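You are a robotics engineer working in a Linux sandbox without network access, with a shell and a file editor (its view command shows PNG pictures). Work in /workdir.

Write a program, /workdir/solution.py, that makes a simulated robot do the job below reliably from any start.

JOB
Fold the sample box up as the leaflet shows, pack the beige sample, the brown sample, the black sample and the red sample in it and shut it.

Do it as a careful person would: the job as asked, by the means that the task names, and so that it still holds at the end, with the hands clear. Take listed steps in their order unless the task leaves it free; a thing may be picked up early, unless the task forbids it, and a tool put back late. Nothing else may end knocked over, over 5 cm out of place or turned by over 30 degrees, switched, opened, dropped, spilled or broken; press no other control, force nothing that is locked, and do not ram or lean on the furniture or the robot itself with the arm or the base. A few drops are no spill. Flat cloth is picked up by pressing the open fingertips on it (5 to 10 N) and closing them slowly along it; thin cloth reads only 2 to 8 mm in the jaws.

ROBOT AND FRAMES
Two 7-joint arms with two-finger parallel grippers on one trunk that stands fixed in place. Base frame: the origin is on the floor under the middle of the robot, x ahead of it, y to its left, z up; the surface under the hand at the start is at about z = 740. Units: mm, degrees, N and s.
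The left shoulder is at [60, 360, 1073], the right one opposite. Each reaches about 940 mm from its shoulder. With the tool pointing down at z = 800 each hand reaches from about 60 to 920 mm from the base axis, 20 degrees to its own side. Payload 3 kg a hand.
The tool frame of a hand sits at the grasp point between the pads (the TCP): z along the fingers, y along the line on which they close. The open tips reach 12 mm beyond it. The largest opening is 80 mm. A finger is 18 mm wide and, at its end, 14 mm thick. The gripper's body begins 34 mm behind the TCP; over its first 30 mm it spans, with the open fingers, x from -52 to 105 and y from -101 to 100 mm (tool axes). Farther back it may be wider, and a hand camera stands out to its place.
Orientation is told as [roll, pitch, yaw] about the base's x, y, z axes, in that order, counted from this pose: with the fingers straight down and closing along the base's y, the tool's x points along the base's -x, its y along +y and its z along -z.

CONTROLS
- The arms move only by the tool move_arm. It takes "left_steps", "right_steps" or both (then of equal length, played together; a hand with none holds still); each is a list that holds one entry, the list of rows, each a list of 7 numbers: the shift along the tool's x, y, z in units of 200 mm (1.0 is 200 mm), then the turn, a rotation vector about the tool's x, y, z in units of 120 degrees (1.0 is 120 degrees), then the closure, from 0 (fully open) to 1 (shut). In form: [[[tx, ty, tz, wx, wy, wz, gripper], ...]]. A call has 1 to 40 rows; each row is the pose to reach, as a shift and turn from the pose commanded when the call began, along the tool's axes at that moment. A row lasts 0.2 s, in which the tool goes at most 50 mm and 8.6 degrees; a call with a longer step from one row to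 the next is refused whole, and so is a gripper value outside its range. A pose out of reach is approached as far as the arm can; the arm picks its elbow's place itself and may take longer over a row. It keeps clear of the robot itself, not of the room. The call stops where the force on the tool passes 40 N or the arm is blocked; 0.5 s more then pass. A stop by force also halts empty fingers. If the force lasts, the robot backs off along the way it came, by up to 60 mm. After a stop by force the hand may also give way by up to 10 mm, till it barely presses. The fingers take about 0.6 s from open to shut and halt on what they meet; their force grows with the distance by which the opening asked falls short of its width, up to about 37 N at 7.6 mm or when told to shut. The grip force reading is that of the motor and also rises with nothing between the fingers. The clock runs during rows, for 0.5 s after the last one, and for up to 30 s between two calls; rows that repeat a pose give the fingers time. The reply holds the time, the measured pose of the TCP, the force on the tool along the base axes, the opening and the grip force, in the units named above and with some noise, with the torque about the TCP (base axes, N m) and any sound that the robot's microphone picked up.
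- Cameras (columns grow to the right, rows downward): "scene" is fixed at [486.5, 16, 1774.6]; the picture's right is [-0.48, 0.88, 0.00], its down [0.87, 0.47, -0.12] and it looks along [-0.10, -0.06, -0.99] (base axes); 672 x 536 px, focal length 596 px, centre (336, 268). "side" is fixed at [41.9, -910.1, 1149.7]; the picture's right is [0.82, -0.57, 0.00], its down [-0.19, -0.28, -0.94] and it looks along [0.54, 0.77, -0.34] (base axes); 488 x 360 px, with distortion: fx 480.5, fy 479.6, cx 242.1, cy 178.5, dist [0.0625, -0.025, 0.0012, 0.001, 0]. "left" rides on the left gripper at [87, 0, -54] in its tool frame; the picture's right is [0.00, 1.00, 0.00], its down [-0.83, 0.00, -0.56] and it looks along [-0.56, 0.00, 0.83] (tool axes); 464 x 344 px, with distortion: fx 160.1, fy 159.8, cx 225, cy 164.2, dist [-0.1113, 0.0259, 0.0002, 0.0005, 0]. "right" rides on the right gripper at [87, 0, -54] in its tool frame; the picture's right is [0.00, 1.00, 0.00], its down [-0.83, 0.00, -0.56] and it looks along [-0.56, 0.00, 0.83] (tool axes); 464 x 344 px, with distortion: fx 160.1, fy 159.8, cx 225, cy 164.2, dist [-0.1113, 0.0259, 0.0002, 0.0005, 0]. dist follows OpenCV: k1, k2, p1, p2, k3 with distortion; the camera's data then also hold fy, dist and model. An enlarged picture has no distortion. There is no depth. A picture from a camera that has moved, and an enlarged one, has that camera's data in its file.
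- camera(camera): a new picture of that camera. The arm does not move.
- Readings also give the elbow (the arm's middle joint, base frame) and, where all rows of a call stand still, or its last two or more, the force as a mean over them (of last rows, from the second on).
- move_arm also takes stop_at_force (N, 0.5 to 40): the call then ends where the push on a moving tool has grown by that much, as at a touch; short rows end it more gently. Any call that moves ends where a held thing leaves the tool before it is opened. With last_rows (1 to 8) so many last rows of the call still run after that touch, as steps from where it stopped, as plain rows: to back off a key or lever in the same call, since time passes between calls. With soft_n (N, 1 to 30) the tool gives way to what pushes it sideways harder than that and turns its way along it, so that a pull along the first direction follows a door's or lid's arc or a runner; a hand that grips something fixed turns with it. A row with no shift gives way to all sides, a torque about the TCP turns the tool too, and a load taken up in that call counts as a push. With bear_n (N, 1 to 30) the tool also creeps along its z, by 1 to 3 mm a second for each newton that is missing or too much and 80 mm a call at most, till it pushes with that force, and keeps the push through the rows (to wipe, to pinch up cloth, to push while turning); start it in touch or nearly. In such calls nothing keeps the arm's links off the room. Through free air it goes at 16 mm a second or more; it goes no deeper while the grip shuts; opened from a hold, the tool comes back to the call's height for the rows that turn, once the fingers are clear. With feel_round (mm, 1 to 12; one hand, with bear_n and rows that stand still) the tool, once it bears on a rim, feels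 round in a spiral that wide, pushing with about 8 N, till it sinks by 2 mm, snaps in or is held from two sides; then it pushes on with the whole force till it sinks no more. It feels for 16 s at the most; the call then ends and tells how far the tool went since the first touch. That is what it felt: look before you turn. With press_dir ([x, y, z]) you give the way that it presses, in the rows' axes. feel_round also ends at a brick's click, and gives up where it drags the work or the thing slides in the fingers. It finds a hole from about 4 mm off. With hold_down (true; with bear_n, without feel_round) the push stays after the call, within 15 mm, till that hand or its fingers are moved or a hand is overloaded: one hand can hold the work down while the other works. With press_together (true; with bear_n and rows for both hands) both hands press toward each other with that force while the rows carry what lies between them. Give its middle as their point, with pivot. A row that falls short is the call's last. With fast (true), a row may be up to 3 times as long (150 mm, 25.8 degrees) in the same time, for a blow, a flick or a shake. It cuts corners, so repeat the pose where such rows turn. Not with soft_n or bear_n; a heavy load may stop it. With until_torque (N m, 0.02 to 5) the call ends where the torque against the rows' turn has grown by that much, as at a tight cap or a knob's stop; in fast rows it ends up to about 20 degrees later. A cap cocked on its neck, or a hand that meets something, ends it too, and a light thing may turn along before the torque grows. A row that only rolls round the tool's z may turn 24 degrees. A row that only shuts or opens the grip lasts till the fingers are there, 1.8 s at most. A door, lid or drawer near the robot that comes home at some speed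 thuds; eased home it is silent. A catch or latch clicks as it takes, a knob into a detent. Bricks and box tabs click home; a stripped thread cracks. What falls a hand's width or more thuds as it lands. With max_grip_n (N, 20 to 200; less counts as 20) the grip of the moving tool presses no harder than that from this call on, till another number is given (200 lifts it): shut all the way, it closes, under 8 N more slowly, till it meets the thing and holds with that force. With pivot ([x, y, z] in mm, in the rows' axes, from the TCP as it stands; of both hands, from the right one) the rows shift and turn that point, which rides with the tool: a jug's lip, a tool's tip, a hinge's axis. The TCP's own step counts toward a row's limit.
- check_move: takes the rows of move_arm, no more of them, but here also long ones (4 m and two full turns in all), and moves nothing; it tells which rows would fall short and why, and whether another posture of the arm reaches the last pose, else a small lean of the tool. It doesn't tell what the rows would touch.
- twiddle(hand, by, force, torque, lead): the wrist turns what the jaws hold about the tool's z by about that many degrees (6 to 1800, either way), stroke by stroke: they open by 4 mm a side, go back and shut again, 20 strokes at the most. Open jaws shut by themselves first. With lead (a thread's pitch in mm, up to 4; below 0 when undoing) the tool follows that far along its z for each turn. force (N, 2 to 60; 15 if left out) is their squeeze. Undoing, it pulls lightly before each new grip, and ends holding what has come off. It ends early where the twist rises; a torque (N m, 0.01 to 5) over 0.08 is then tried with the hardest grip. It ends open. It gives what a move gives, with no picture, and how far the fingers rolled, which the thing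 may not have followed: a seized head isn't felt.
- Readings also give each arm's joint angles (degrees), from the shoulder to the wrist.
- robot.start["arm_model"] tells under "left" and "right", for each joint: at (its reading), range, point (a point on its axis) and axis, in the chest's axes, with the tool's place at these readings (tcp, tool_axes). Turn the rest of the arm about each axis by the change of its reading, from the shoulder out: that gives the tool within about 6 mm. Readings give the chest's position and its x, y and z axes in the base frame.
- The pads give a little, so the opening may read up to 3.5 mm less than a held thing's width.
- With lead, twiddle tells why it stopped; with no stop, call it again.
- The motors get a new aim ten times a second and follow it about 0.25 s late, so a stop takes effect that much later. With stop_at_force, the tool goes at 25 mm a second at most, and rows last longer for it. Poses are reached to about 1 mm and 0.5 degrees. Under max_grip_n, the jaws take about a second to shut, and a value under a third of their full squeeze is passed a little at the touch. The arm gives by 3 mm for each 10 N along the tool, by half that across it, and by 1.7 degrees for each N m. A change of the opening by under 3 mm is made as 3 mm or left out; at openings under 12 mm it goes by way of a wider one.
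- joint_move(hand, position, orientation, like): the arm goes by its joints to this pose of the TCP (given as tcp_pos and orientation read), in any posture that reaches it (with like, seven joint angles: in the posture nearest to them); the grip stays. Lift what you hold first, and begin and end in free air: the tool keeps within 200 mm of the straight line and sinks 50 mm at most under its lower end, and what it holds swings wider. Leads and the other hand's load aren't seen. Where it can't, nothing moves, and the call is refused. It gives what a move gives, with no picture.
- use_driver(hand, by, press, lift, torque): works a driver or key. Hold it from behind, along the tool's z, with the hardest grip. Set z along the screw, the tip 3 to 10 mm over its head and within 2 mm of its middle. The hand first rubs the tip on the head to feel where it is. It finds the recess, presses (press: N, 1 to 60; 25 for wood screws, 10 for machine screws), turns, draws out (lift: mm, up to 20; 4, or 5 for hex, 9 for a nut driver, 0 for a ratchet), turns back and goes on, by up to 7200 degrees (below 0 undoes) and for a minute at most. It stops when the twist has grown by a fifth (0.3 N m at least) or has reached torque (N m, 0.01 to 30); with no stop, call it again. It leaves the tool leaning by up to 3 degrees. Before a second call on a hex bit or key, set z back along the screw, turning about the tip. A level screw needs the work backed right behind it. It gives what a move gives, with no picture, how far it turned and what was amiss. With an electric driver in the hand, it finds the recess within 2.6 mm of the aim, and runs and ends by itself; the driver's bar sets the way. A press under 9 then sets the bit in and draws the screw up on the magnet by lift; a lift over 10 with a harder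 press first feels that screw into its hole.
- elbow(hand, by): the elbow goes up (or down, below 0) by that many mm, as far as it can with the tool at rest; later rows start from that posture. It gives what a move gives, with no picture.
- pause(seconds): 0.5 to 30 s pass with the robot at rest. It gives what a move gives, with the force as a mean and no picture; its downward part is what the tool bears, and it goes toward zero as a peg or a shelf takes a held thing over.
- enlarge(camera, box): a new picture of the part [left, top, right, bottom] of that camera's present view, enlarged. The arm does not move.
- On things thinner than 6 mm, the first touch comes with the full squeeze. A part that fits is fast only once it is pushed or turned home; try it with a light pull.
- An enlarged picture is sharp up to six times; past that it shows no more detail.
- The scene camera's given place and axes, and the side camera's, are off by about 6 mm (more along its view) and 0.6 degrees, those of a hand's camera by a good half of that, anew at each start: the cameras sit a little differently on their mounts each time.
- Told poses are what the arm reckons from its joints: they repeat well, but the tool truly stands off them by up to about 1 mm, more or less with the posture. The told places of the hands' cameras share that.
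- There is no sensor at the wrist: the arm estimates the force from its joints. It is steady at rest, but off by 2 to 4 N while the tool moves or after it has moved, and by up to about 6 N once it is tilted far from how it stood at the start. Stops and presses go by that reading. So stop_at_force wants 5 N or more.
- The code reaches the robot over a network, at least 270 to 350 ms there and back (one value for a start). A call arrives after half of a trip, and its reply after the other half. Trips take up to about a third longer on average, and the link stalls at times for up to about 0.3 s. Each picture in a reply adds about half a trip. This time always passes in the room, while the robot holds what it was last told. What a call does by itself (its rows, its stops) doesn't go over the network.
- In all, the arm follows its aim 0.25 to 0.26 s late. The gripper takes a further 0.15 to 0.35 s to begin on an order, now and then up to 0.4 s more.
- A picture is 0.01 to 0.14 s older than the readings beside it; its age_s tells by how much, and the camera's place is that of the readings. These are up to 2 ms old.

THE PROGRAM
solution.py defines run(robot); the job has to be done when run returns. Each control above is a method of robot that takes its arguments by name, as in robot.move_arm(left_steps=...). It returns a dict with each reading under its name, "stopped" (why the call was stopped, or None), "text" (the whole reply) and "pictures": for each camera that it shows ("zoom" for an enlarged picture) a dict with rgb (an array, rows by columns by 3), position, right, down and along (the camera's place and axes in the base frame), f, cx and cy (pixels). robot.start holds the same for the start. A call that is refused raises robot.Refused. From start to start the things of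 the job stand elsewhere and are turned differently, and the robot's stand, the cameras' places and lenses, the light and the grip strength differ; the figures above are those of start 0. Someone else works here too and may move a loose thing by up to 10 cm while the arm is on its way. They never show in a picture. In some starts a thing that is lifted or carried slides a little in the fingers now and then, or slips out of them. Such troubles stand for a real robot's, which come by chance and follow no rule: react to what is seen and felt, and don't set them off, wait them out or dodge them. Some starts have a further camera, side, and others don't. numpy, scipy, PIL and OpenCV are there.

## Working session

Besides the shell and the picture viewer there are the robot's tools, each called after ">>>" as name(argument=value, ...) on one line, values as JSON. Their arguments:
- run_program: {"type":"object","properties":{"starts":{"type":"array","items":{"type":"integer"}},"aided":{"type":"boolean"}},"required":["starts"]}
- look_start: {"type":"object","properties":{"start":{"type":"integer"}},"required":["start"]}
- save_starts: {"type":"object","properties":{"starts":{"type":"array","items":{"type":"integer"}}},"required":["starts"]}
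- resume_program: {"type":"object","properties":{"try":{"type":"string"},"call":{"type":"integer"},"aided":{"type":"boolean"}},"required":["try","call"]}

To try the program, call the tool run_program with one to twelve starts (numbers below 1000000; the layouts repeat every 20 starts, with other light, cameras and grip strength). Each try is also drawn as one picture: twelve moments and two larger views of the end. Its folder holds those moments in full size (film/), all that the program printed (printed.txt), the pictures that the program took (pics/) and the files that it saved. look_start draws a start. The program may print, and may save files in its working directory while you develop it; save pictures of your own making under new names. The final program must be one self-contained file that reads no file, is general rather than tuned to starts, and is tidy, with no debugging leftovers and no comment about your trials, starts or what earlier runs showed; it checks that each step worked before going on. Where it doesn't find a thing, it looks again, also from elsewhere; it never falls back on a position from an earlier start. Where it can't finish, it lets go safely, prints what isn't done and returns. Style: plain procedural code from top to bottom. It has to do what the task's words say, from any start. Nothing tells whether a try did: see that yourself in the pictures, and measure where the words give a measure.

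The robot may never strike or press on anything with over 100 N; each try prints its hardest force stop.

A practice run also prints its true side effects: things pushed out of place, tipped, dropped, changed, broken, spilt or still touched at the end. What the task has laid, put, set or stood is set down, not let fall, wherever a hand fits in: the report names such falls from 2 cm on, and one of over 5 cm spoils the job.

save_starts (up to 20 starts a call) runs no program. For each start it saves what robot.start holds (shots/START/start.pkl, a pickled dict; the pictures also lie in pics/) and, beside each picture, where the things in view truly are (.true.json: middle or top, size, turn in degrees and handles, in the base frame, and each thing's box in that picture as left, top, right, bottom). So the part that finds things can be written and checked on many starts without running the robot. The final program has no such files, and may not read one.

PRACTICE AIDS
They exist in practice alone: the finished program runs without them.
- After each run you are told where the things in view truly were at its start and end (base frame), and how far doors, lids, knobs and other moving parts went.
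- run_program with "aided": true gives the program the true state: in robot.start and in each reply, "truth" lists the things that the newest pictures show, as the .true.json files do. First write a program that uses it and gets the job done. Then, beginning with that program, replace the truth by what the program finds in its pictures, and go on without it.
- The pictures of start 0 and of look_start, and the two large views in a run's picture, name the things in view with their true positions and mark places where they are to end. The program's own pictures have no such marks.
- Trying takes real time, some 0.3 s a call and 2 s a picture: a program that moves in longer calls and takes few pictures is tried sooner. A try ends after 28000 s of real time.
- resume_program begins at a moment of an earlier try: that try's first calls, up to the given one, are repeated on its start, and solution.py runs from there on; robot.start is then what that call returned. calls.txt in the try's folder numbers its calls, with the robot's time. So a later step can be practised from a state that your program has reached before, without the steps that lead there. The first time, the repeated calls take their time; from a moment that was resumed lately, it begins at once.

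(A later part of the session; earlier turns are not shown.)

View /tmp/v.png

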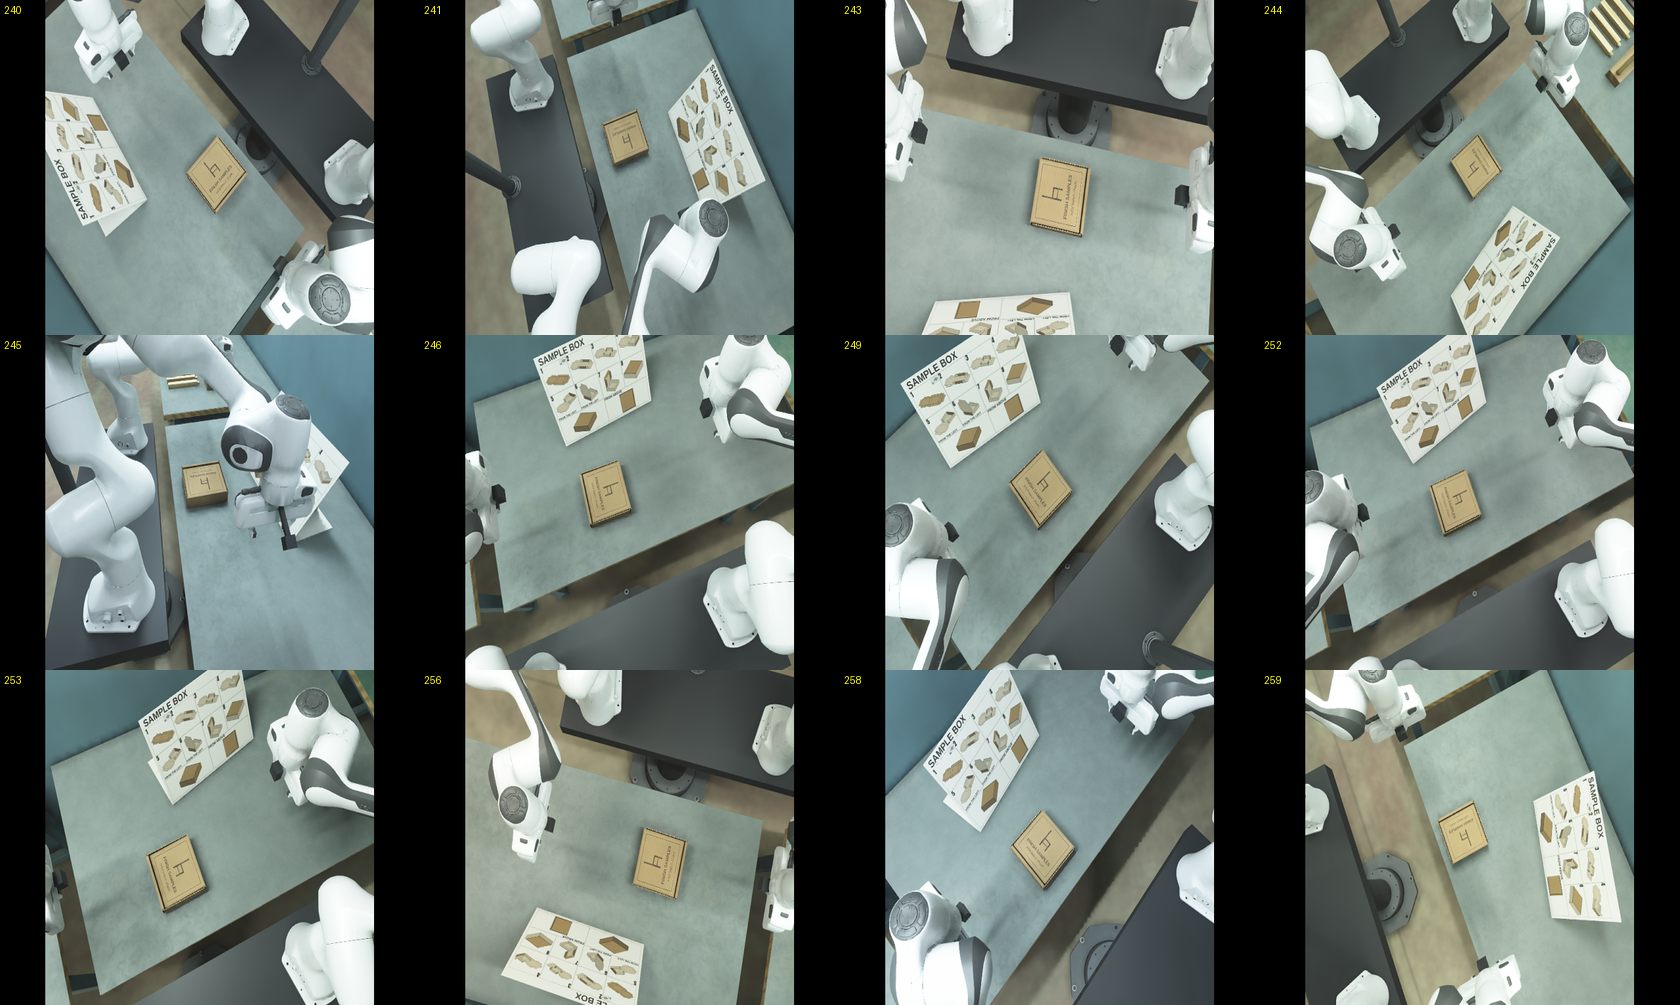

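>>> run_program(starts=[242,247,248,250,251,254,255,257,260,261,265,279], aided=false)

```text
start 242: the program ran to its end; ended at 921 s after 432 calls; force stops 2, the hardest at 40 N; side effects: none; picture: runs/083_start242/film.png
truly, at the start (base frame, mm): sample box middle [542.0, -235.0, 741.0], turned 179.0 degrees; sample middle [728.0, 211.0, 749.0], turned 142.0 degrees; sample box inside top [542.0, -236.0, 743.0], turned 179.0 degrees; sample middle [499.0, 140.0, 749.0], turned -111.0 degrees; sample middle [535.0, 24.0, 749.0], turned 73.0 degrees; sample middle [801.0, 20.0, 749.0], turned -41.0 degrees; sample box left side middle [652.0, -237.0, 741.0], turned to 0.0 degrees (shut 90.0, open 0.0); sample box front wall middle [544.0, -129.0, 741.0], turned to -0.0 degrees (shut 90.0, open 0.0); sample box wall top middle [544.0, -103.0, 741.0], turned to -0.0 degrees (shut 90.0, open 0.0); sample box left front ear middle [654.0, -129.0, 741.0], turned to -0.0 degrees (shut 90.0, open 0.0); sample box back wall middle [540.0, -340.0, 741.0], turned to -0.0 degrees (shut 90.0, open 0.0); sample box right side middle [432.0, -233.0, 741.0], turned to -0.0 degrees (shut 90.0, open 0.0); sample box inner wall middle [545.0, -76.0, 741.0], turned to 0.0 degrees (shut 90.0, open 0.0); sample box left back ear middle [650.0, -341.0, 741.0], turned to 0.0 degrees (shut 90.0, open 0.0); sample box right front ear middle [434.0, -125.0, 741.0], turned to -0.0 degrees (shut 90.0, open 0.0); sample box right back ear middle [430.0, -337.0, 741.0], turned to 0.0 degrees (shut 90.0, open 0.0)
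truly, at the end (base frame, mm): sample box middle [545.0, -16.0, 741.0], turned 179.0 degrees; sample middle [490.0, -7.0, 752.0], turned -90.0 degrees; sample box inside top [545.0, -18.0, 743.0], turned 179.0 degrees; sample middle [543.0, -8.0, 752.0], turned -91.0 degrees; sample middle [597.0, -9.0, 752.0], turned 89.0 degrees; sample middle [543.0, -67.0, 752.0], turned -3.0 degrees; sample box wall top middle [546.0, 63.0, 789.0], turned to 87.4 degrees (shut 90.0, open 0.0); sample box front wall middle [546.0, 66.0, 765.0], turned to 89.4 degrees (shut 90.0, open 0.0); sample box inner wall middle [546.0, 59.0, 766.0], turned to 91.7 degrees (shut 90.0, open 0.0); sample box right front ear middle [488.0, 63.0, 765.0], turned to 89.6 degrees (shut 90.0, open 0.0); sample box left front ear middle [603.0, 62.0, 765.0], turned to 89.6 degrees (shut 90.0, open 0.0); sample box lid flap middle [546.0, 54.0, 765.0], turned to 85.6 degrees (shut 90.0, open 0.0); sample box lid middle [545.0, -23.0, 786.0], turned to 94.1 degrees (shut 90.0, open 0.0); sample box back wall middle [544.0, -98.0, 765.0], turned to 87.4 degrees (shut 90.0, open 0.0); sample box left back ear middle [604.0, -95.0, 765.0], turned to 89.4 degrees (shut 90.0, open 0.0); sample box right back ear middle [484.0, -94.0, 765.0], turned to 89.4 degrees (shut 90.0, open 0.0)
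truly, parts that move: sample box left side turns from 90 (shut) to 0 (open) degrees: 0 at the start, 0 to 156.6 on the way, 89.7 at the end; sample box front wall turns from 90 (shut) to 0 (open) degrees: -0 at the start, -0 to 90.6 on the way, 89.4 at the end; sample box wall top turns from 90 (shut) to 0 (open) degrees: -0 at the start, -0.4 to 98.1 on the way, 87.4 at the end; sample box left front ear turns from 90 (shut) to 0 (open) degrees: -0 at the start, -63.6 to 156.3 on the way, 89.6 at the end; sample box back wall turns from 90 (shut) to 0 (open) degrees: -0 at the start, -0 to 90.6 on the way, 87.4 at the end; sample box right side turns from 90 (shut) to 0 (open) degrees: -0 at the start, -0 to 152.9 on the way, 89.7 at the end; sample box inner wall turns from 90 (shut) to 0 (open) degrees: 0 at the start, 0 to 110 on the way, 91.7 at the end; sample box left back ear turns from 90 (shut) to 0 (open) degrees: 0 at the start, -65.2 to 161.1 on the way, 89.4 at the end
The box is folded, packed and shut.

start 247: the program ran to its end; ended at 921 s after 429 calls; force stops 7, the hardest at 40 N; side effects: none; picture: runs/083_start247/film.png
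truly, at the start (base frame, mm): sample box middle [410.0, -145.0, 741.0], turned 168.0 degrees; sample middle [483.0, 100.0, 749.0], turned -15.0 degrees; sample box inside top [410.0, -147.0, 743.0], turned 168.0 degrees; sample middle [392.0, 235.0, 749.0], turned -33.0 degrees; sample middle [588.0, 62.0, 749.0], turned -95.0 degrees; sample middle [612.0, 272.0, 749.0], turned -58.0 degrees; sample box left side middle [518.0, -168.0, 741.0], turned to 0.0 degrees (shut 90.0, open 0.0); sample box left back ear middle [495.0, -271.0, 741.0], turned to 0.0 degrees (shut 90.0, open 0.0); leaflet middle [780.0, -41.0, 873.0], turned -92.0 degrees; sample box left front ear middle [541.0, -63.0, 741.0], turned to -0.0 degrees (shut 90.0, open 0.0); sample box left lid wing middle [463.0, -370.0, 741.0], turned to 0.0 degrees (shut 90.0, open 0.0); sample box back wall middle [388.0, -248.0, 741.0], turned to -0.0 degrees (shut 90.0, open 0.0); sample box front wall middle [433.0, -42.0, 741.0], turned to -0.0 degrees (shut 90.0, open 0.0); sample box wall top middle [439.0, -16.0, 741.0], turned to -0.0 degrees (shut 90.0, open 0.0); sample box inner wall middle [444.0, 10.0, 741.0], turned to 0.0 degrees (shut 90.0, open 0.0); sample box lid middle [366.0, -345.0, 741.0], turned to 0.0 degrees (shut 90.0, open 0.0)
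truly, at the end (base frame, mm): sample box middle [436.0, -10.0, 741.0], turned 178.0 degrees; sample middle [386.0, 1.0, 752.0], turned 88.0 degrees; sample box inside top [436.0, -11.0, 743.0], turned 178.0 degrees; sample middle [438.0, -2.0, 752.0], turned 88.0 degrees; sample middle [493.0, -3.0, 752.0], turned -91.0 degrees; sample middle [435.0, -61.0, 752.0], turned 178.0 degrees; sample box wall top middle [439.0, 69.0, 789.0], turned to 86.1 degrees (shut 90.0, open 0.0); sample box front wall middle [439.0, 72.0, 765.0], turned to 89.4 degrees (shut 90.0, open 0.0); sample box left front ear middle [496.0, 67.0, 765.0], turned to 89.6 degrees (shut 90.0, open 0.0); sample box inner wall middle [439.0, 65.0, 766.0], turned to 93.0 degrees (shut 90.0, open 0.0); sample box lid flap middle [439.0, 60.0, 763.0], turned to 85.0 degrees (shut 90.0, open 0.0); sample box right front ear middle [381.0, 70.0, 765.0], turned to 89.6 degrees (shut 90.0, open 0.0); sample box lid middle [436.0, -17.0, 785.0], turned to 94.7 degrees (shut 90.0, open 0.0); sample box left side middle [523.0, -12.0, 765.0], turned to 89.6 degrees (shut 90.0, open 0.0); sample box back wall middle [434.0, -92.0, 765.0], turned to 87.7 degrees (shut 90.0, open 0.0); sample box left back ear middle [494.0, -90.0, 765.0], turned to 89.4 degrees (shut 90.0, open 0.0)
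truly, parts that move: sample box left side turns from 90 (shut) to 0 (open) degrees: 0 at the start, 0 to 154.5 on the way, 89.6 at the end; sample box left back ear turns from 90 (shut) to 0 (open) degrees: 0 at the start, -57.9 to 157.2 on the way, 89.4 at the end; sample box left front ear turns from 90 (shut) to 0 (open) degrees: -0 at the start, -57.9 to 156.6 on the way, 89.6 at the end; sample box left lid wing turns from 90 (shut) to 0 (open) degrees: 0 at the start, 0 to 153.4 on the way, 90.4 at the end; sample box back wall turns from 90 (shut) to 0 (open) degrees: -0 at the start, -0 to 90.6 on the way, 87.7 at the end; sample box front wall turns from 90 (shut) to 0 (open) degrees: -0 at the start, -0 to 91.4 on the way, 89.4 at the end; sample box wall top turns from 90 (shut) to 0 (open) degrees: -0 at the start, -0.5 to 97.8 on the way, 86.1 at the end; sample box inner wall turns from 90 (shut) to 0 (open) degrees: 0 at the start, 0 to 110.1 on the way, 93 at the end
The box is folded, packed and shut.

start 248: the program ran to its end; ended at 957 s after 450 calls; force stops 1, the hardest at 40 N; side effects: none; picture: runs/083_start248/film.png
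truly, at the start (base frame, mm): sample box middle [550.0, -263.0, 741.0], turned -162.0 degrees; sample middle [358.0, 59.0, 749.0], turned -27.0 degrees; sample box inside top [551.0, -264.0, 743.0], turned -162.0 degrees; sample middle [400.0, 184.0, 749.0], turned 35.0 degrees; sample middle [514.0, 247.0, 749.0], turned 149.0 degrees; sample middle [602.0, 67.0, 749.0], turned 66.0 degrees; sample box back wall middle [582.0, -363.0, 741.0], turned to -0.0 degrees (shut 90.0, open 0.0); sample box left side middle [655.0, -229.0, 741.0], turned to 0.0 degrees (shut 90.0, open 0.0); sample box left back ear middle [687.0, -329.0, 741.0], turned to 0.0 degrees (shut 90.0, open 0.0); sample box right side middle [445.0, -296.0, 741.0], turned to 0.0 degrees (shut 90.0, open 0.0); leaflet middle [805.0, -201.0, 873.0], turned -85.0 degrees; sample box front wall middle [518.0, -162.0, 741.0], turned to -0.0 degrees (shut 90.0, open 0.0); sample box right back ear middle [477.0, -396.0, 741.0], turned to 0.0 degrees (shut 90.0, open 0.0); sample box wall top middle [510.0, -137.0, 741.0], turned to -0.0 degrees (shut 90.0, open 0.0); sample box left front ear middle [623.0, -127.0, 741.0], turned to -0.0 degrees (shut 90.0, open 0.0); sample box lid middle [613.0, -458.0, 741.0], turned to 0.0 degrees (shut 90.0, open 0.0)
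truly, at the end (base frame, mm): sample box middle [444.0, -22.0, 741.0], turned -179.0 degrees; sample middle [396.0, -15.0, 752.0], turned 92.0 degrees; sample box inside top [445.0, -24.0, 743.0], turned -179.0 degrees; sample middle [446.0, -13.0, 752.0], turned 91.0 degrees; sample middle [498.0, -11.0, 752.0], turned -88.0 degrees; sample middle [447.0, -73.0, 752.0], turned 3.0 degrees; sample box wall top middle [443.0, 56.0, 789.0], turned to 87.2 degrees (shut 90.0, open 0.0); sample box front wall middle [443.0, 60.0, 765.0], turned to 89.4 degrees (shut 90.0, open 0.0); sample box left front ear middle [500.0, 58.0, 765.0], turned to 89.6 degrees (shut 90.0, open 0.0); sample box inner wall middle [443.0, 53.0, 766.0], turned to 91.9 degrees (shut 90.0, open 0.0); sample box lid flap middle [443.0, 48.0, 765.0], turned to 85.4 degrees (shut 90.0, open 0.0); sample box right front ear middle [386.0, 55.0, 765.0], turned to 89.6 degrees (shut 90.0, open 0.0); sample box back wall middle [446.0, -105.0, 765.0], turned to 87.4 degrees (shut 90.0, open 0.0); sample box left back ear middle [506.0, -99.0, 765.0], turned to 89.4 degrees (shut 90.0, open 0.0); sample box right back ear middle [386.0, -102.0, 765.0], turned to 89.4 degrees (shut 90.0, open 0.0); sample box lid middle [445.0, -29.0, 786.0], turned to 94.3 degrees (shut 90.0, open 0.0)
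truly, parts that move: sample box back wall turns from 90 (shut) to 0 (open) degrees: -0 at the start, -0 to 90.6 on the way, 87.4 at the end; sample box left side turns from 90 (shut) to 0 (open) degrees: 0 at the start, 0 to 154.5 on the way, 89.9 at the end; sample box left back ear turns from 90 (shut) to 0 (open) degrees: 0 at the start, -58.4 to 158.5 on the way, 89.4 at the end; sample box right side turns from 90 (shut) to 0 (open) degrees: 0 at the start, 0 to 154.1 on the way, 89.9 at the end; sample box front wall turns from 90 (shut) to 0 (open) degrees: -0 at the start, -0 to 91.3 on the way, 89.4 at the end; sample box right back ear turns from 90 (shut) to 0 (open) degrees: 0 at the start, -57.2 to 162 on the way, 89.4 at the end; sample box wall top turns from 90 (shut) to 0 (open) degrees: -0 at the start, -0.4 to 98.1 on the way, 87.2 at the end; sample box left front ear turns from 90 (shut) to 0 (open) degrees: -0 at the start, -57.7 to 159.1 on the way, 89.6 at the end
pack the black sample: the sample slipped out of the fingers
The box is folded, packed and shut.

start 250: the program ran to its end; ended at 930 s after 430 calls; force stops 2, the hardest at 40 N; side effects: none; picture: runs/083_start250/film.png
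truly, at the start (base frame, mm): sample box middle [433.0, -218.0, 741.0], turned 162.0 degrees; sample middle [584.0, 112.0, 749.0], turned -11.0 degrees; sample box inside top [432.0, -220.0, 743.0], turned 162.0 degrees; sample middle [447.0, 320.0, 749.0], turned -104.0 degrees; sample middle [462.0, 149.0, 749.0], turned -7.0 degrees; sample middle [339.0, 40.0, 749.0], turned -68.0 degrees; sample box left side middle [538.0, -252.0, 741.0], turned to 0.0 degrees (shut 90.0, open 0.0); leaflet middle [815.0, -184.0, 873.0], turned -82.0 degrees; sample box left front ear middle [570.0, -149.0, 741.0], turned to -0.0 degrees (shut 90.0, open 0.0); sample box left back ear middle [505.0, -351.0, 741.0], turned to 0.0 degrees (shut 90.0, open 0.0); sample box front wall middle [465.0, -118.0, 741.0], turned to -0.0 degrees (shut 90.0, open 0.0); sample box wall top middle [473.0, -92.0, 741.0], turned to -0.0 degrees (shut 90.0, open 0.0); sample box back wall middle [400.0, -318.0, 741.0], turned to -0.0 degrees (shut 90.0, open 0.0); sample box inner wall middle [481.0, -67.0, 741.0], turned to 0.0 degrees (shut 90.0, open 0.0); sample box left lid wing middle [464.0, -447.0, 741.0], turned to 0.0 degrees (shut 90.0, open 0.0); sample box right side middle [328.0, -184.0, 741.0], turned to 0.0 degrees (shut 90.0, open 0.0)
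truly, at the end (base frame, mm): sample box middle [452.0, -16.0, 741.0], turned 178.0 degrees; sample middle [400.0, -6.0, 752.0], turned 87.0 degrees; sample box inside top [452.0, -17.0, 743.0], turned 178.0 degrees; sample middle [453.0, -8.0, 752.0], turned -93.0 degrees; sample middle [507.0, -10.0, 752.0], turned 88.0 degrees; sample middle [451.0, -68.0, 752.0], turned 180.0 degrees; sample box wall top middle [456.0, 63.0, 789.0], turned to 87.5 degrees (shut 90.0, open 0.0); sample box front wall middle [456.0, 66.0, 765.0], turned to 89.4 degrees (shut 90.0, open 0.0); sample box inner wall middle [456.0, 59.0, 766.0], turned to 91.7 degrees (shut 90.0, open 0.0); sample box lid flap middle [455.0, 54.0, 769.0], turned to 86.8 degrees (shut 90.0, open 0.0); sample box left front ear middle [513.0, 60.0, 765.0], turned to 89.6 degrees (shut 90.0, open 0.0); sample box right front ear middle [398.0, 65.0, 765.0], turned to 89.6 degrees (shut 90.0, open 0.0); sample box back wall middle [449.0, -98.0, 765.0], turned to 87.3 degrees (shut 90.0, open 0.0); sample box lid middle [452.0, -23.0, 788.0], turned to 92.7 degrees (shut 90.0, open 0.0); sample box left back ear middle [509.0, -97.0, 765.0], turned to 89.4 degrees (shut 90.0, open 0.0); sample box right back ear middle [389.0, -91.0, 765.0], turned to 89.4 degrees (shut 90.0, open 0.0)
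truly, parts that move: sample box left side turns from 90 (shut) to 0 (open) degrees: 0 at the start, 0 to 154.7 on the way, 89.8 at the end; sample box left front ear turns from 90 (shut) to 0 (open) degrees: -0 at the start, -57.6 to 158.2 on the way, 89.6 at the end; sample box left back ear turns from 90 (shut) to 0 (open) degrees: 0 at the start, -59.1 to 159 on the way, 89.4 at the end; sample box front wall turns from 90 (shut) to 0 (open) degrees: -0 at the start, -0 to 90.9 on the way, 89.4 at the end; sample box wall top turns from 90 (shut) to 0 (open) degrees: -0 at the start, -0.4 to 97.8 on the way, 87.5 at the end; sample box back wall turns from 90 (shut) to 0 (open) degrees: -0 at the start, -0.1 to 90.6 on the way, 87.3 at the end; sample box inner wall turns from 90 (shut) to 0 (open) degrees: 0 at the start, 0 to 108.5 on the way, 91.7 at the end; sample box left lid wing turns from 90 (shut) to 0 (open) degrees: 0 at the start, 0 to 153.2 on the way, 90.3 at the end
pack the red sample: the sample slipped out of the fingers
The box is folded, packed and shut.

start 251: the program ran to its end; ended at 921 s after 420 calls; force stops 1, the hardest at 41 N; side effects: none; picture: runs/083_start251/film.png
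truly, at the start (base frame, mm): sample box middle [454.0, -85.0, 741.0], turned -178.0 degrees; sample middle [551.0, 307.0, 749.0], turned 173.0 degrees; sample box inside top [454.0, -87.0, 743.0], turned -178.0 degrees; sample middle [514.0, 168.0, 749.0], turned -95.0 degrees; sample middle [594.0, 212.0, 749.0], turned -107.0 degrees; sample middle [687.0, 142.0, 749.0], turned -83.0 degrees; sample box left side middle [564.0, -82.0, 741.0], turned to 0.0 degrees (shut 90.0, open 0.0); sample box front wall middle [450.0, 20.0, 741.0], turned to -0.0 degrees (shut 90.0, open 0.0); sample box back wall middle [457.0, -190.0, 741.0], turned to -0.0 degrees (shut 90.0, open 0.0); sample box wall top middle [449.0, 47.0, 741.0], turned to -0.0 degrees (shut 90.0, open 0.0); sample box left front ear middle [560.0, 26.0, 741.0], turned to -0.0 degrees (shut 90.0, open 0.0); sample box right side middle [343.0, -88.0, 741.0], turned to 0.0 degrees (shut 90.0, open 0.0); sample box left back ear middle [567.0, -186.0, 741.0], turned to 0.0 degrees (shut 90.0, open 0.0); sample box inner wall middle [449.0, 73.0, 741.0], turned to 0.0 degrees (shut 90.0, open 0.0); sample box right front ear middle [340.0, 19.0, 741.0], turned to -0.0 degrees (shut 90.0, open 0.0); sample box right back ear middle [347.0, -193.0, 741.0], turned to 0.0 degrees (shut 90.0, open 0.0)
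truly, at the end (base frame, mm): sample box middle [458.0, -15.0, 741.0], turned 179.0 degrees; sample middle [403.0, -7.0, 752.0], turned -91.0 degrees; sample box inside top [458.0, -16.0, 743.0], turned 179.0 degrees; sample middle [455.0, -8.0, 752.0], turned -91.0 degrees; sample middle [507.0, -8.0, 752.0], turned -91.0 degrees; sample middle [456.0, -64.0, 752.0], turned 179.0 degrees; sample box wall top middle [459.0, 64.0, 789.0], turned to 82.9 degrees (shut 90.0, open 0.0); sample box front wall middle [459.0, 67.0, 765.0], turned to 89.4 degrees (shut 90.0, open 0.0); sample box inner wall middle [459.0, 60.0, 766.0], turned to 96.2 degrees (shut 90.0, open 0.0); sample box left front ear middle [517.0, 63.0, 765.0], turned to 89.6 degrees (shut 90.0, open 0.0); sample box right front ear middle [402.0, 65.0, 765.0], turned to 89.6 degrees (shut 90.0, open 0.0); sample box lid flap middle [459.0, 56.0, 763.0], turned to 84.8 degrees (shut 90.0, open 0.0); sample box back wall middle [457.0, -97.0, 765.0], turned to 87.5 degrees (shut 90.0, open 0.0); sample box lid middle [458.0, -22.0, 785.0], turned to 94.9 degrees (shut 90.0, open 0.0); sample box left back ear middle [517.0, -94.0, 765.0], turned to 89.4 degrees (shut 90.0, open 0.0); sample box right back ear middle [397.0, -92.0, 765.0], turned to 89.4 degrees (shut 90.0, open 0.0)
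truly, parts that move: sample box left side turns from 90 (shut) to 0 (open) degrees: 0 at the start, 0 to 154 on the way, 90.2 at the end; sample box front wall turns from 90 (shut) to 0 (open) degrees: -0 at the start, -0 to 91.4 on the way, 89.4 at the end; sample box back wall turns from 90 (shut) to 0 (open) degrees: -0 at the start, -0 to 90.6 on the way, 87.5 at the end; sample box wall top turns from 90 (shut) to 0 (open) degrees: -0 at the start, -0.4 to 98.4 on the way, 82.9 at the end; sample box left front ear turns from 90 (shut) to 0 (open) degrees: -0 at the start, -54.8 to 156.5 on the way, 89.6 at the end; sample box right side turns from 90 (shut) to 0 (open) degrees: 0 at the start, 0 to 154.8 on the way, 89.9 at the end; sample box left back ear turns from 90 (shut) to 0 (open) degrees: 0 at the start, -56.8 to 160 on the way, 89.4 at the end; sample box inner wall turns from 90 (shut) to 0 (open) degrees: 0 at the start, 0 to 109.8 on the way, 96.2 at the end
pack the beige sample: the sample slipped out of the fingers
The box is folded, packed and shut.

start 254: the program ran to its end; ended at 898 s after 414 calls; force stops 1, the hardest at 46 N; side effects: none; picture: runs/083_start254/film.png
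truly, at the start (base frame, mm): sample box middle [477.0, -167.0, 741.0], turned -172.0 degrees; sample middle [431.0, 154.0, 749.0], turned 164.0 degrees; sample box inside top [478.0, -169.0, 743.0], turned -172.0 degrees; sample middle [498.0, 349.0, 749.0], turned 42.0 degrees; sample middle [571.0, 117.0, 749.0], turned 178.0 degrees; sample middle [577.0, 233.0, 749.0], turned 134.0 degrees; leaflet middle [814.0, -52.0, 873.0], turned -97.0 degrees; sample box left side middle [586.0, -152.0, 741.0], turned to 0.0 degrees (shut 90.0, open 0.0); sample box left back ear middle [600.0, -256.0, 741.0], turned to 0.0 degrees (shut 90.0, open 0.0); sample box left front ear middle [572.0, -46.0, 741.0], turned to -0.0 degrees (shut 90.0, open 0.0); sample box left lid wing middle [604.0, -360.0, 741.0], turned to 0.0 degrees (shut 90.0, open 0.0); sample box back wall middle [491.0, -271.0, 741.0], turned to -0.0 degrees (shut 90.0, open 0.0); sample box front wall middle [463.0, -63.0, 741.0], turned to -0.0 degrees (shut 90.0, open 0.0); sample box lid middle [505.0, -370.0, 741.0], turned to 0.0 degrees (shut 90.0, open 0.0); sample box wall top middle [460.0, -36.0, 741.0], turned to -0.0 degrees (shut 90.0, open 0.0); sample box inner wall middle [456.0, -10.0, 741.0], turned to 0.0 degrees (shut 90.0, open 0.0)
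truly, at the end (base frame, mm): sample box middle [460.0, -7.0, 741.0], turned 180.0 degrees; sample middle [404.0, 1.0, 752.0], turned -91.0 degrees; sample box inside top [460.0, -9.0, 743.0], turned 180.0 degrees; sample middle [457.0, 0.0, 752.0], turned 89.0 degrees; sample middle [511.0, 0.0, 752.0], turned -90.0 degrees; sample middle [459.0, -58.0, 752.0], turned 179.0 degrees; sample box wall top middle [460.0, 71.0, 789.0], turned to 81.3 degrees (shut 90.0, open 0.0); sample box front wall middle [460.0, 75.0, 765.0], turned to 89.5 degrees (shut 90.0, open 0.0); sample box inner wall middle [460.0, 68.0, 766.0], turned to 97.7 degrees (shut 90.0, open 0.0); sample box left front ear middle [517.0, 71.0, 765.0], turned to 89.6 degrees (shut 90.0, open 0.0); sample box lid flap middle [460.0, 63.0, 766.0], turned to 85.7 degrees (shut 90.0, open 0.0); sample box right front ear middle [403.0, 71.0, 765.0], turned to 89.6 degrees (shut 90.0, open 0.0); sample box lid middle [460.0, -14.0, 787.0], turned to 94.0 degrees (shut 90.0, open 0.0); sample box left side middle [547.0, -7.0, 765.0], turned to 89.8 degrees (shut 90.0, open 0.0); sample box back wall middle [460.0, -90.0, 765.0], turned to 87.4 degrees (shut 90.0, open 0.0); sample box left lid wing middle [542.0, -12.0, 768.0], turned to 91.1 degrees (shut 90.0, open 0.0)
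truly, parts that move: sample box left side turns from 90 (shut) to 0 (open) degrees: 0 at the start, 0 to 154.5 on the way, 89.8 at the end; sample box left back ear turns from 90 (shut) to 0 (open) degrees: 0 at the start, -58.3 to 160.9 on the way, 89.4 at the end; sample box left front ear turns from 90 (shut) to 0 (open) degrees: -0 at the start, -56 to 156.5 on the way, 89.6 at the end; sample box left lid wing turns from 90 (shut) to 0 (open) degrees: 0 at the start, 0 to 154.7 on the way, 91.1 at the end; sample box back wall turns from 90 (shut) to 0 (open) degrees: -0 at the start, -0 to 90.7 on the way, 87.4 at the end; sample box front wall turns from 90 (shut) to 0 (open) degrees: -0 at the start, -0 to 90.6 on the way, 89.5 at the end; sample box lid turns from 90 (shut) to 0 (open) degrees: 0 at the start, -0.8 to 94.1 on the way, 94 at the end; sample box wall top turns from 90 (shut) to 0 (open) degrees: -0 at the start, -0.4 to 97.7 on the way, 81.3 at the end
The box is folded, packed and shut.

start 255: the program ran to its end; ended at 958 s after 432 calls; force stops 3, the hardest at 40 N; side effects: none; picture: runs/083_start255/film.png
truly, at the start (base frame, mm): sample box middle [568.0, -189.0, 741.0], turned 154.0 degrees; sample middle [656.0, 59.0, 749.0], turned 128.0 degrees; sample box inside top [567.0, -191.0, 743.0], turned 154.0 degrees; sample middle [576.0, 125.0, 749.0], turned 91.0 degrees; sample middle [699.0, 187.0, 749.0], turned -36.0 degrees; sample middle [754.0, 88.0, 749.0], turned -10.0 degrees; sample box back wall middle [522.0, -284.0, 741.0], turned to -0.0 degrees (shut 90.0, open 0.0); sample box right back ear middle [423.0, -236.0, 741.0], turned to 0.0 degrees (shut 90.0, open 0.0); sample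 box right side middle [468.0, -141.0, 741.0], turned to 0.0 degrees (shut 90.0, open 0.0); sample box lid middle [478.0, -374.0, 741.0], turned to -0.0 degrees (shut 90.0, open 0.0); sample box inner wall middle [637.0, -46.0, 741.0], turned to -0.0 degrees (shut 90.0, open 0.0); sample box right lid wing middle [387.0, -333.0, 741.0], turned to 0.0 degrees (shut 90.0, open 0.0); sample box left back ear middle [621.0, -331.0, 741.0], turned to 0.0 degrees (shut 90.0, open 0.0); sample box wall top middle [625.0, -70.0, 741.0], turned to -0.0 degrees (shut 90.0, open 0.0); sample box left side middle [667.0, -237.0, 741.0], turned to 0.0 degrees (shut 90.0, open 0.0); sample box right front ear middle [515.0, -45.0, 741.0], turned to -0.0 degrees (shut 90.0, open 0.0)
truly, at the end (base frame, mm): sample box middle [598.0, -17.0, 741.0], turned 176.0 degrees; sample middle [546.0, -5.0, 752.0], turned 86.0 degrees; sample box inside top [598.0, -19.0, 743.0], turned 176.0 degrees; sample middle [599.0, -8.0, 752.0], turned 87.0 degrees; sample middle [651.0, -11.0, 752.0], turned 86.0 degrees; sample middle [595.0, -68.0, 752.0], turned -4.0 degrees; sample box wall top middle [603.0, 61.0, 789.0], turned to 84.2 degrees (shut 90.0, open 0.0); sample box right front ear middle [546.0, 65.0, 765.0], turned to 89.6 degrees (shut 90.0, open 0.0); sample box front wall middle [604.0, 65.0, 765.0], turned to 89.4 degrees (shut 90.0, open 0.0); sample box inner wall middle [603.0, 58.0, 766.0], turned to 94.9 degrees (shut 90.0, open 0.0); sample box lid flap middle [603.0, 53.0, 766.0], turned to 85.8 degrees (shut 90.0, open 0.0); sample box left front ear middle [661.0, 58.0, 765.0], turned to 89.6 degrees (shut 90.0, open 0.0); sample box back wall middle [593.0, -100.0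, 765.0], turned to 87.4 degrees (shut 90.0, open 0.0); sample box lid middle [598.0, -24.0, 787.0], turned to 93.9 degrees (shut 90.0, open 0.0); sample box right side middle [512.0, -12.0, 765.0], turned to 89.7 degrees (shut 90.0, open 0.0); sample box right back ear middle [533.0, -92.0, 765.0], turned to 89.4 degrees (shut 90.0, open 0.0)
truly, parts that move: sample box back wall turns from 90 (shut) to 0 (open) degrees: -0 at the start, -0 to 90.6 on the way, 87.4 at the end; sample box right back ear turns from 90 (shut) to 0 (open) degrees: 0 at the start, -59.1 to 159.2 on the way, 89.4 at the end; sample box right side turns from 90 (shut) to 0 (open) degrees: 0 at the start, 0 to 154.7 on the way, 89.7 at the end; sample box lid turns from 90 (shut) to 0 (open) degrees: -0 at the start, -1 to 93.9 on the way, 93.9 at the end; sample box inner wall turns from 90 (shut) to 0 (open) degrees: -0 at the start, -0 to 109.8 on the way, 94.9 at the end; sample box right lid wing turns from 90 (shut) to 0 (open) degrees: 0 at the start, 0 to 154.1 on the way, 90.9 at the end; sample box left back ear turns from 90 (shut) to 0 (open) degrees: 0 at the start, -63.6 to 160.6 on the way, 89.4 at the end; sample box wall top turns from 90 (shut) to 0 (open) degrees: -0 at the start, -0.5 to 97.9 on the way, 84.2 at the end
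The box is folded, packed and shut.

start 257: the program ran to its end; ended at 915 s after 427 calls; force stops 4, the hardest at 40 N; side effects: none; picture: runs/083_start257/film.png
truly, at the start (base frame, mm): sample box middle [467.0, -172.0, 741.0], turned 159.0 degrees; sample middle [358.0, 53.0, 749.0], turned -139.0 degrees; sample box inside top [467.0, -173.0, 743.0], turned 159.0 degrees; sample middle [511.0, 329.0, 749.0], turned 1.0 degrees; sample middle [441.0, 157.0, 749.0], turned -22.0 degrees; sample middle [583.0, 242.0, 749.0], turned 85.0 degrees; sample box left side middle [570.0, -212.0, 741.0], turned to 0.0 degrees (shut 90.0, open 0.0); sample box left front ear middle [609.0, -112.0, 741.0], turned to -0.0 degrees (shut 90.0, open 0.0); leaflet middle [849.0, -88.0, 873.0], turned -82.0 degrees; sample box left back ear middle [531.0, -309.0, 741.0], turned to 0.0 degrees (shut 90.0, open 0.0); sample box front wall middle [506.0, -73.0, 741.0], turned to -0.0 degrees (shut 90.0, open 0.0); sample box wall top middle [516.0, -48.0, 741.0], turned to -0.0 degrees (shut 90.0, open 0.0); sample box inner wall middle [525.0, -24.0, 741.0], turned to 0.0 degrees (shut 90.0, open 0.0); sample box back wall middle [429.0, -270.0, 741.0], turned to -0.0 degrees (shut 90.0, open 0.0); sample box left lid wing middle [484.0, -402.0, 741.0], turned to 0.0 degrees (shut 90.0, open 0.0); sample box right side middle [365.0, -131.0, 741.0], turned to 0.0 degrees (shut 90.0, open 0.0)
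truly, at the end (base frame, mm): sample box middle [498.0, -13.0, 741.0], turned 179.0 degrees; sample middle [445.0, -3.0, 752.0], turned -91.0 degrees; sample box inside top [498.0, -15.0, 743.0], turned 179.0 degrees; sample middle [498.0, -4.0, 752.0], turned 89.0 degrees; sample middle [551.0, -5.0, 752.0], turned 89.0 degrees; sample middle [496.0, -64.0, 752.0], turned -4.0 degrees; sample box wall top middle [499.0, 65.0, 789.0], turned to 87.0 degrees (shut 90.0, open 0.0); sample box front wall middle [499.0, 69.0, 765.0], turned to 89.4 degrees (shut 90.0, open 0.0); sample box inner wall middle [499.0, 62.0, 766.0], turned to 92.1 degrees (shut 90.0, open 0.0); sample box right front ear middle [442.0, 66.0, 765.0], turned to 89.6 degrees (shut 90.0, open 0.0); sample box lid flap middle [499.0, 57.0, 768.0], turned to 86.4 degrees (shut 90.0, open 0.0); sample box left front ear middle [557.0, 64.0, 765.0], turned to 89.6 degrees (shut 90.0, open 0.0); sample box lid middle [498.0, -20.0, 788.0], turned to 93.3 degrees (shut 90.0, open 0.0); sample box back wall middle [496.0, -96.0, 765.0], turned to 87.3 degrees (shut 90.0, open 0.0); sample box left back ear middle [556.0, -93.0, 765.0], turned to 89.4 degrees (shut 90.0, open 0.0); sample box right back ear middle [436.0, -90.0, 765.0], turned to 89.4 degrees (shut 90.0, open 0.0)
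truly, parts that move: sample box left side turns from 90 (shut) to 0 (open) degrees: 0 at the start, 0 to 156.2 on the way, 89.9 at the end; sample box left front ear turns from 90 (shut) to 0 (open) degrees: -0 at the start, -61.3 to 157.6 on the way, 89.6 at the end; sample box left back ear turns from 90 (shut) to 0 (open) degrees: 0 at the start, -63.8 to 161.1 on the way, 89.4 at the end; sample box front wall turns from 90 (shut) to 0 (open) degrees: -0 at the start, -0 to 90.6 on the way, 89.4 at the end; sample box wall top turns from 90 (shut) to 0 (open) degrees: -0 at the start, -0.5 to 98.2 on the way, 87 at the end; sample box inner wall turns from 90 (shut) to 0 (open) degrees: 0 at the start, 0 to 109 on the way, 92.1 at the end; sample box back wall turns from 90 (shut) to 0 (open) degrees: -0 at the start, -0 to 90.7 on the way, 87.3 at the end; sample box left lid wing turns from 90 (shut) to 0 (open) degrees: 0 at the start, 0 to 152.1 on the way, 89.5 at the end
The box is folded, packed and shut.

start 260: the program ran to its end; ended at 907 s after 424 calls; force stops 1, the hardest at 40 N; side effects: none; picture: runs/083_start260/film.png
truly, at the start (base frame, mm): sample box middle [405.0, -167.0, 741.0], turned -169.0 degrees; sample middle [653.0, 170.0, 749.0], turned -1.0 degrees; sample box inside top [406.0, -168.0, 743.0], turned -169.0 degrees; sample middle [431.0, 160.0, 749.0], turned -92.0 degrees; sample middle [575.0, 78.0, 749.0], turned 35.0 degrees; sample middle [629.0, -69.0, 749.0], turned -152.0 degrees; leaflet middle [727.0, -374.0, 873.0], turned -98.0 degrees; sample box left back ear middle [533.0, -248.0, 741.0], turned to 0.0 degrees (shut 90.0, open 0.0); sample box left lid wing middle [544.0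, -352.0, 741.0], turned to 0.0 degrees (shut 90.0, open 0.0); sample box lid middle [445.0, -368.0, 741.0], turned to 0.0 degrees (shut 90.0, open 0.0); sample box left side middle [513.0, -145.0, 741.0], turned to 0.0 degrees (shut 90.0, open 0.0); sample box back wall middle [426.0, -270.0, 741.0], turned to -0.0 degrees (shut 90.0, open 0.0); sample box lid flap middle [464.0, -462.0, 741.0], turned to 0.0 degrees (shut 90.0, open 0.0); sample box left front ear middle [492.0, -40.0, 741.0], turned to -0.0 degrees (shut 90.0, open 0.0); sample box right lid wing middle [348.0, -390.0, 741.0], turned to 0.0 degrees (shut 90.0, open 0.0); sample box right back ear middle [318.0, -291.0, 741.0], turned to 0.0 degrees (shut 90.0, open 0.0)
truly, at the end (base frame, mm): sample box middle [414.0, -11.0, 741.0], turned 180.0 degrees; sample middle [361.0, -2.0, 752.0], turned 91.0 degrees; sample box inside top [414.0, -12.0, 743.0], turned 180.0 degrees; sample middle [414.0, -2.0, 752.0], turned -90.0 degrees; sample middle [468.0, -3.0, 752.0], turned 90.0 degrees; sample middle [413.0, -61.0, 752.0], turned 178.0 degrees; leaflet middle [727.0, -374.0, 873.0], turned -98.0 degrees; sample box wall top middle [414.0, 68.0, 789.0], turned to 82.9 degrees (shut 90.0, open 0.0); sample box left front ear middle [472.0, 67.0, 765.0], turned to 89.6 degrees (shut 90.0, open 0.0); sample box front wall middle [414.0, 71.0, 765.0], turned to 89.4 degrees (shut 90.0, open 0.0); sample box inner wall middle [414.0, 64.0, 766.0], turned to 96.2 degrees (shut 90.0, open 0.0); sample box lid flap middle [414.0, 59.0, 763.0], turned to 84.7 degrees (shut 90.0, open 0.0); sample box right front ear middle [357.0, 68.0, 765.0], turned to 89.6 degrees (shut 90.0, open 0.0); sample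 box lid middle [414.0, -18.0, 785.0], turned to 95.0 degrees (shut 90.0, open 0.0); sample box left side middle [501.0, -11.0, 765.0], turned to 89.9 degrees (shut 90.0, open 0.0); sample box left lid wing middle [496.0, -16.0, 767.0], turned to 91.3 degrees (shut 90.0, open 0.0)
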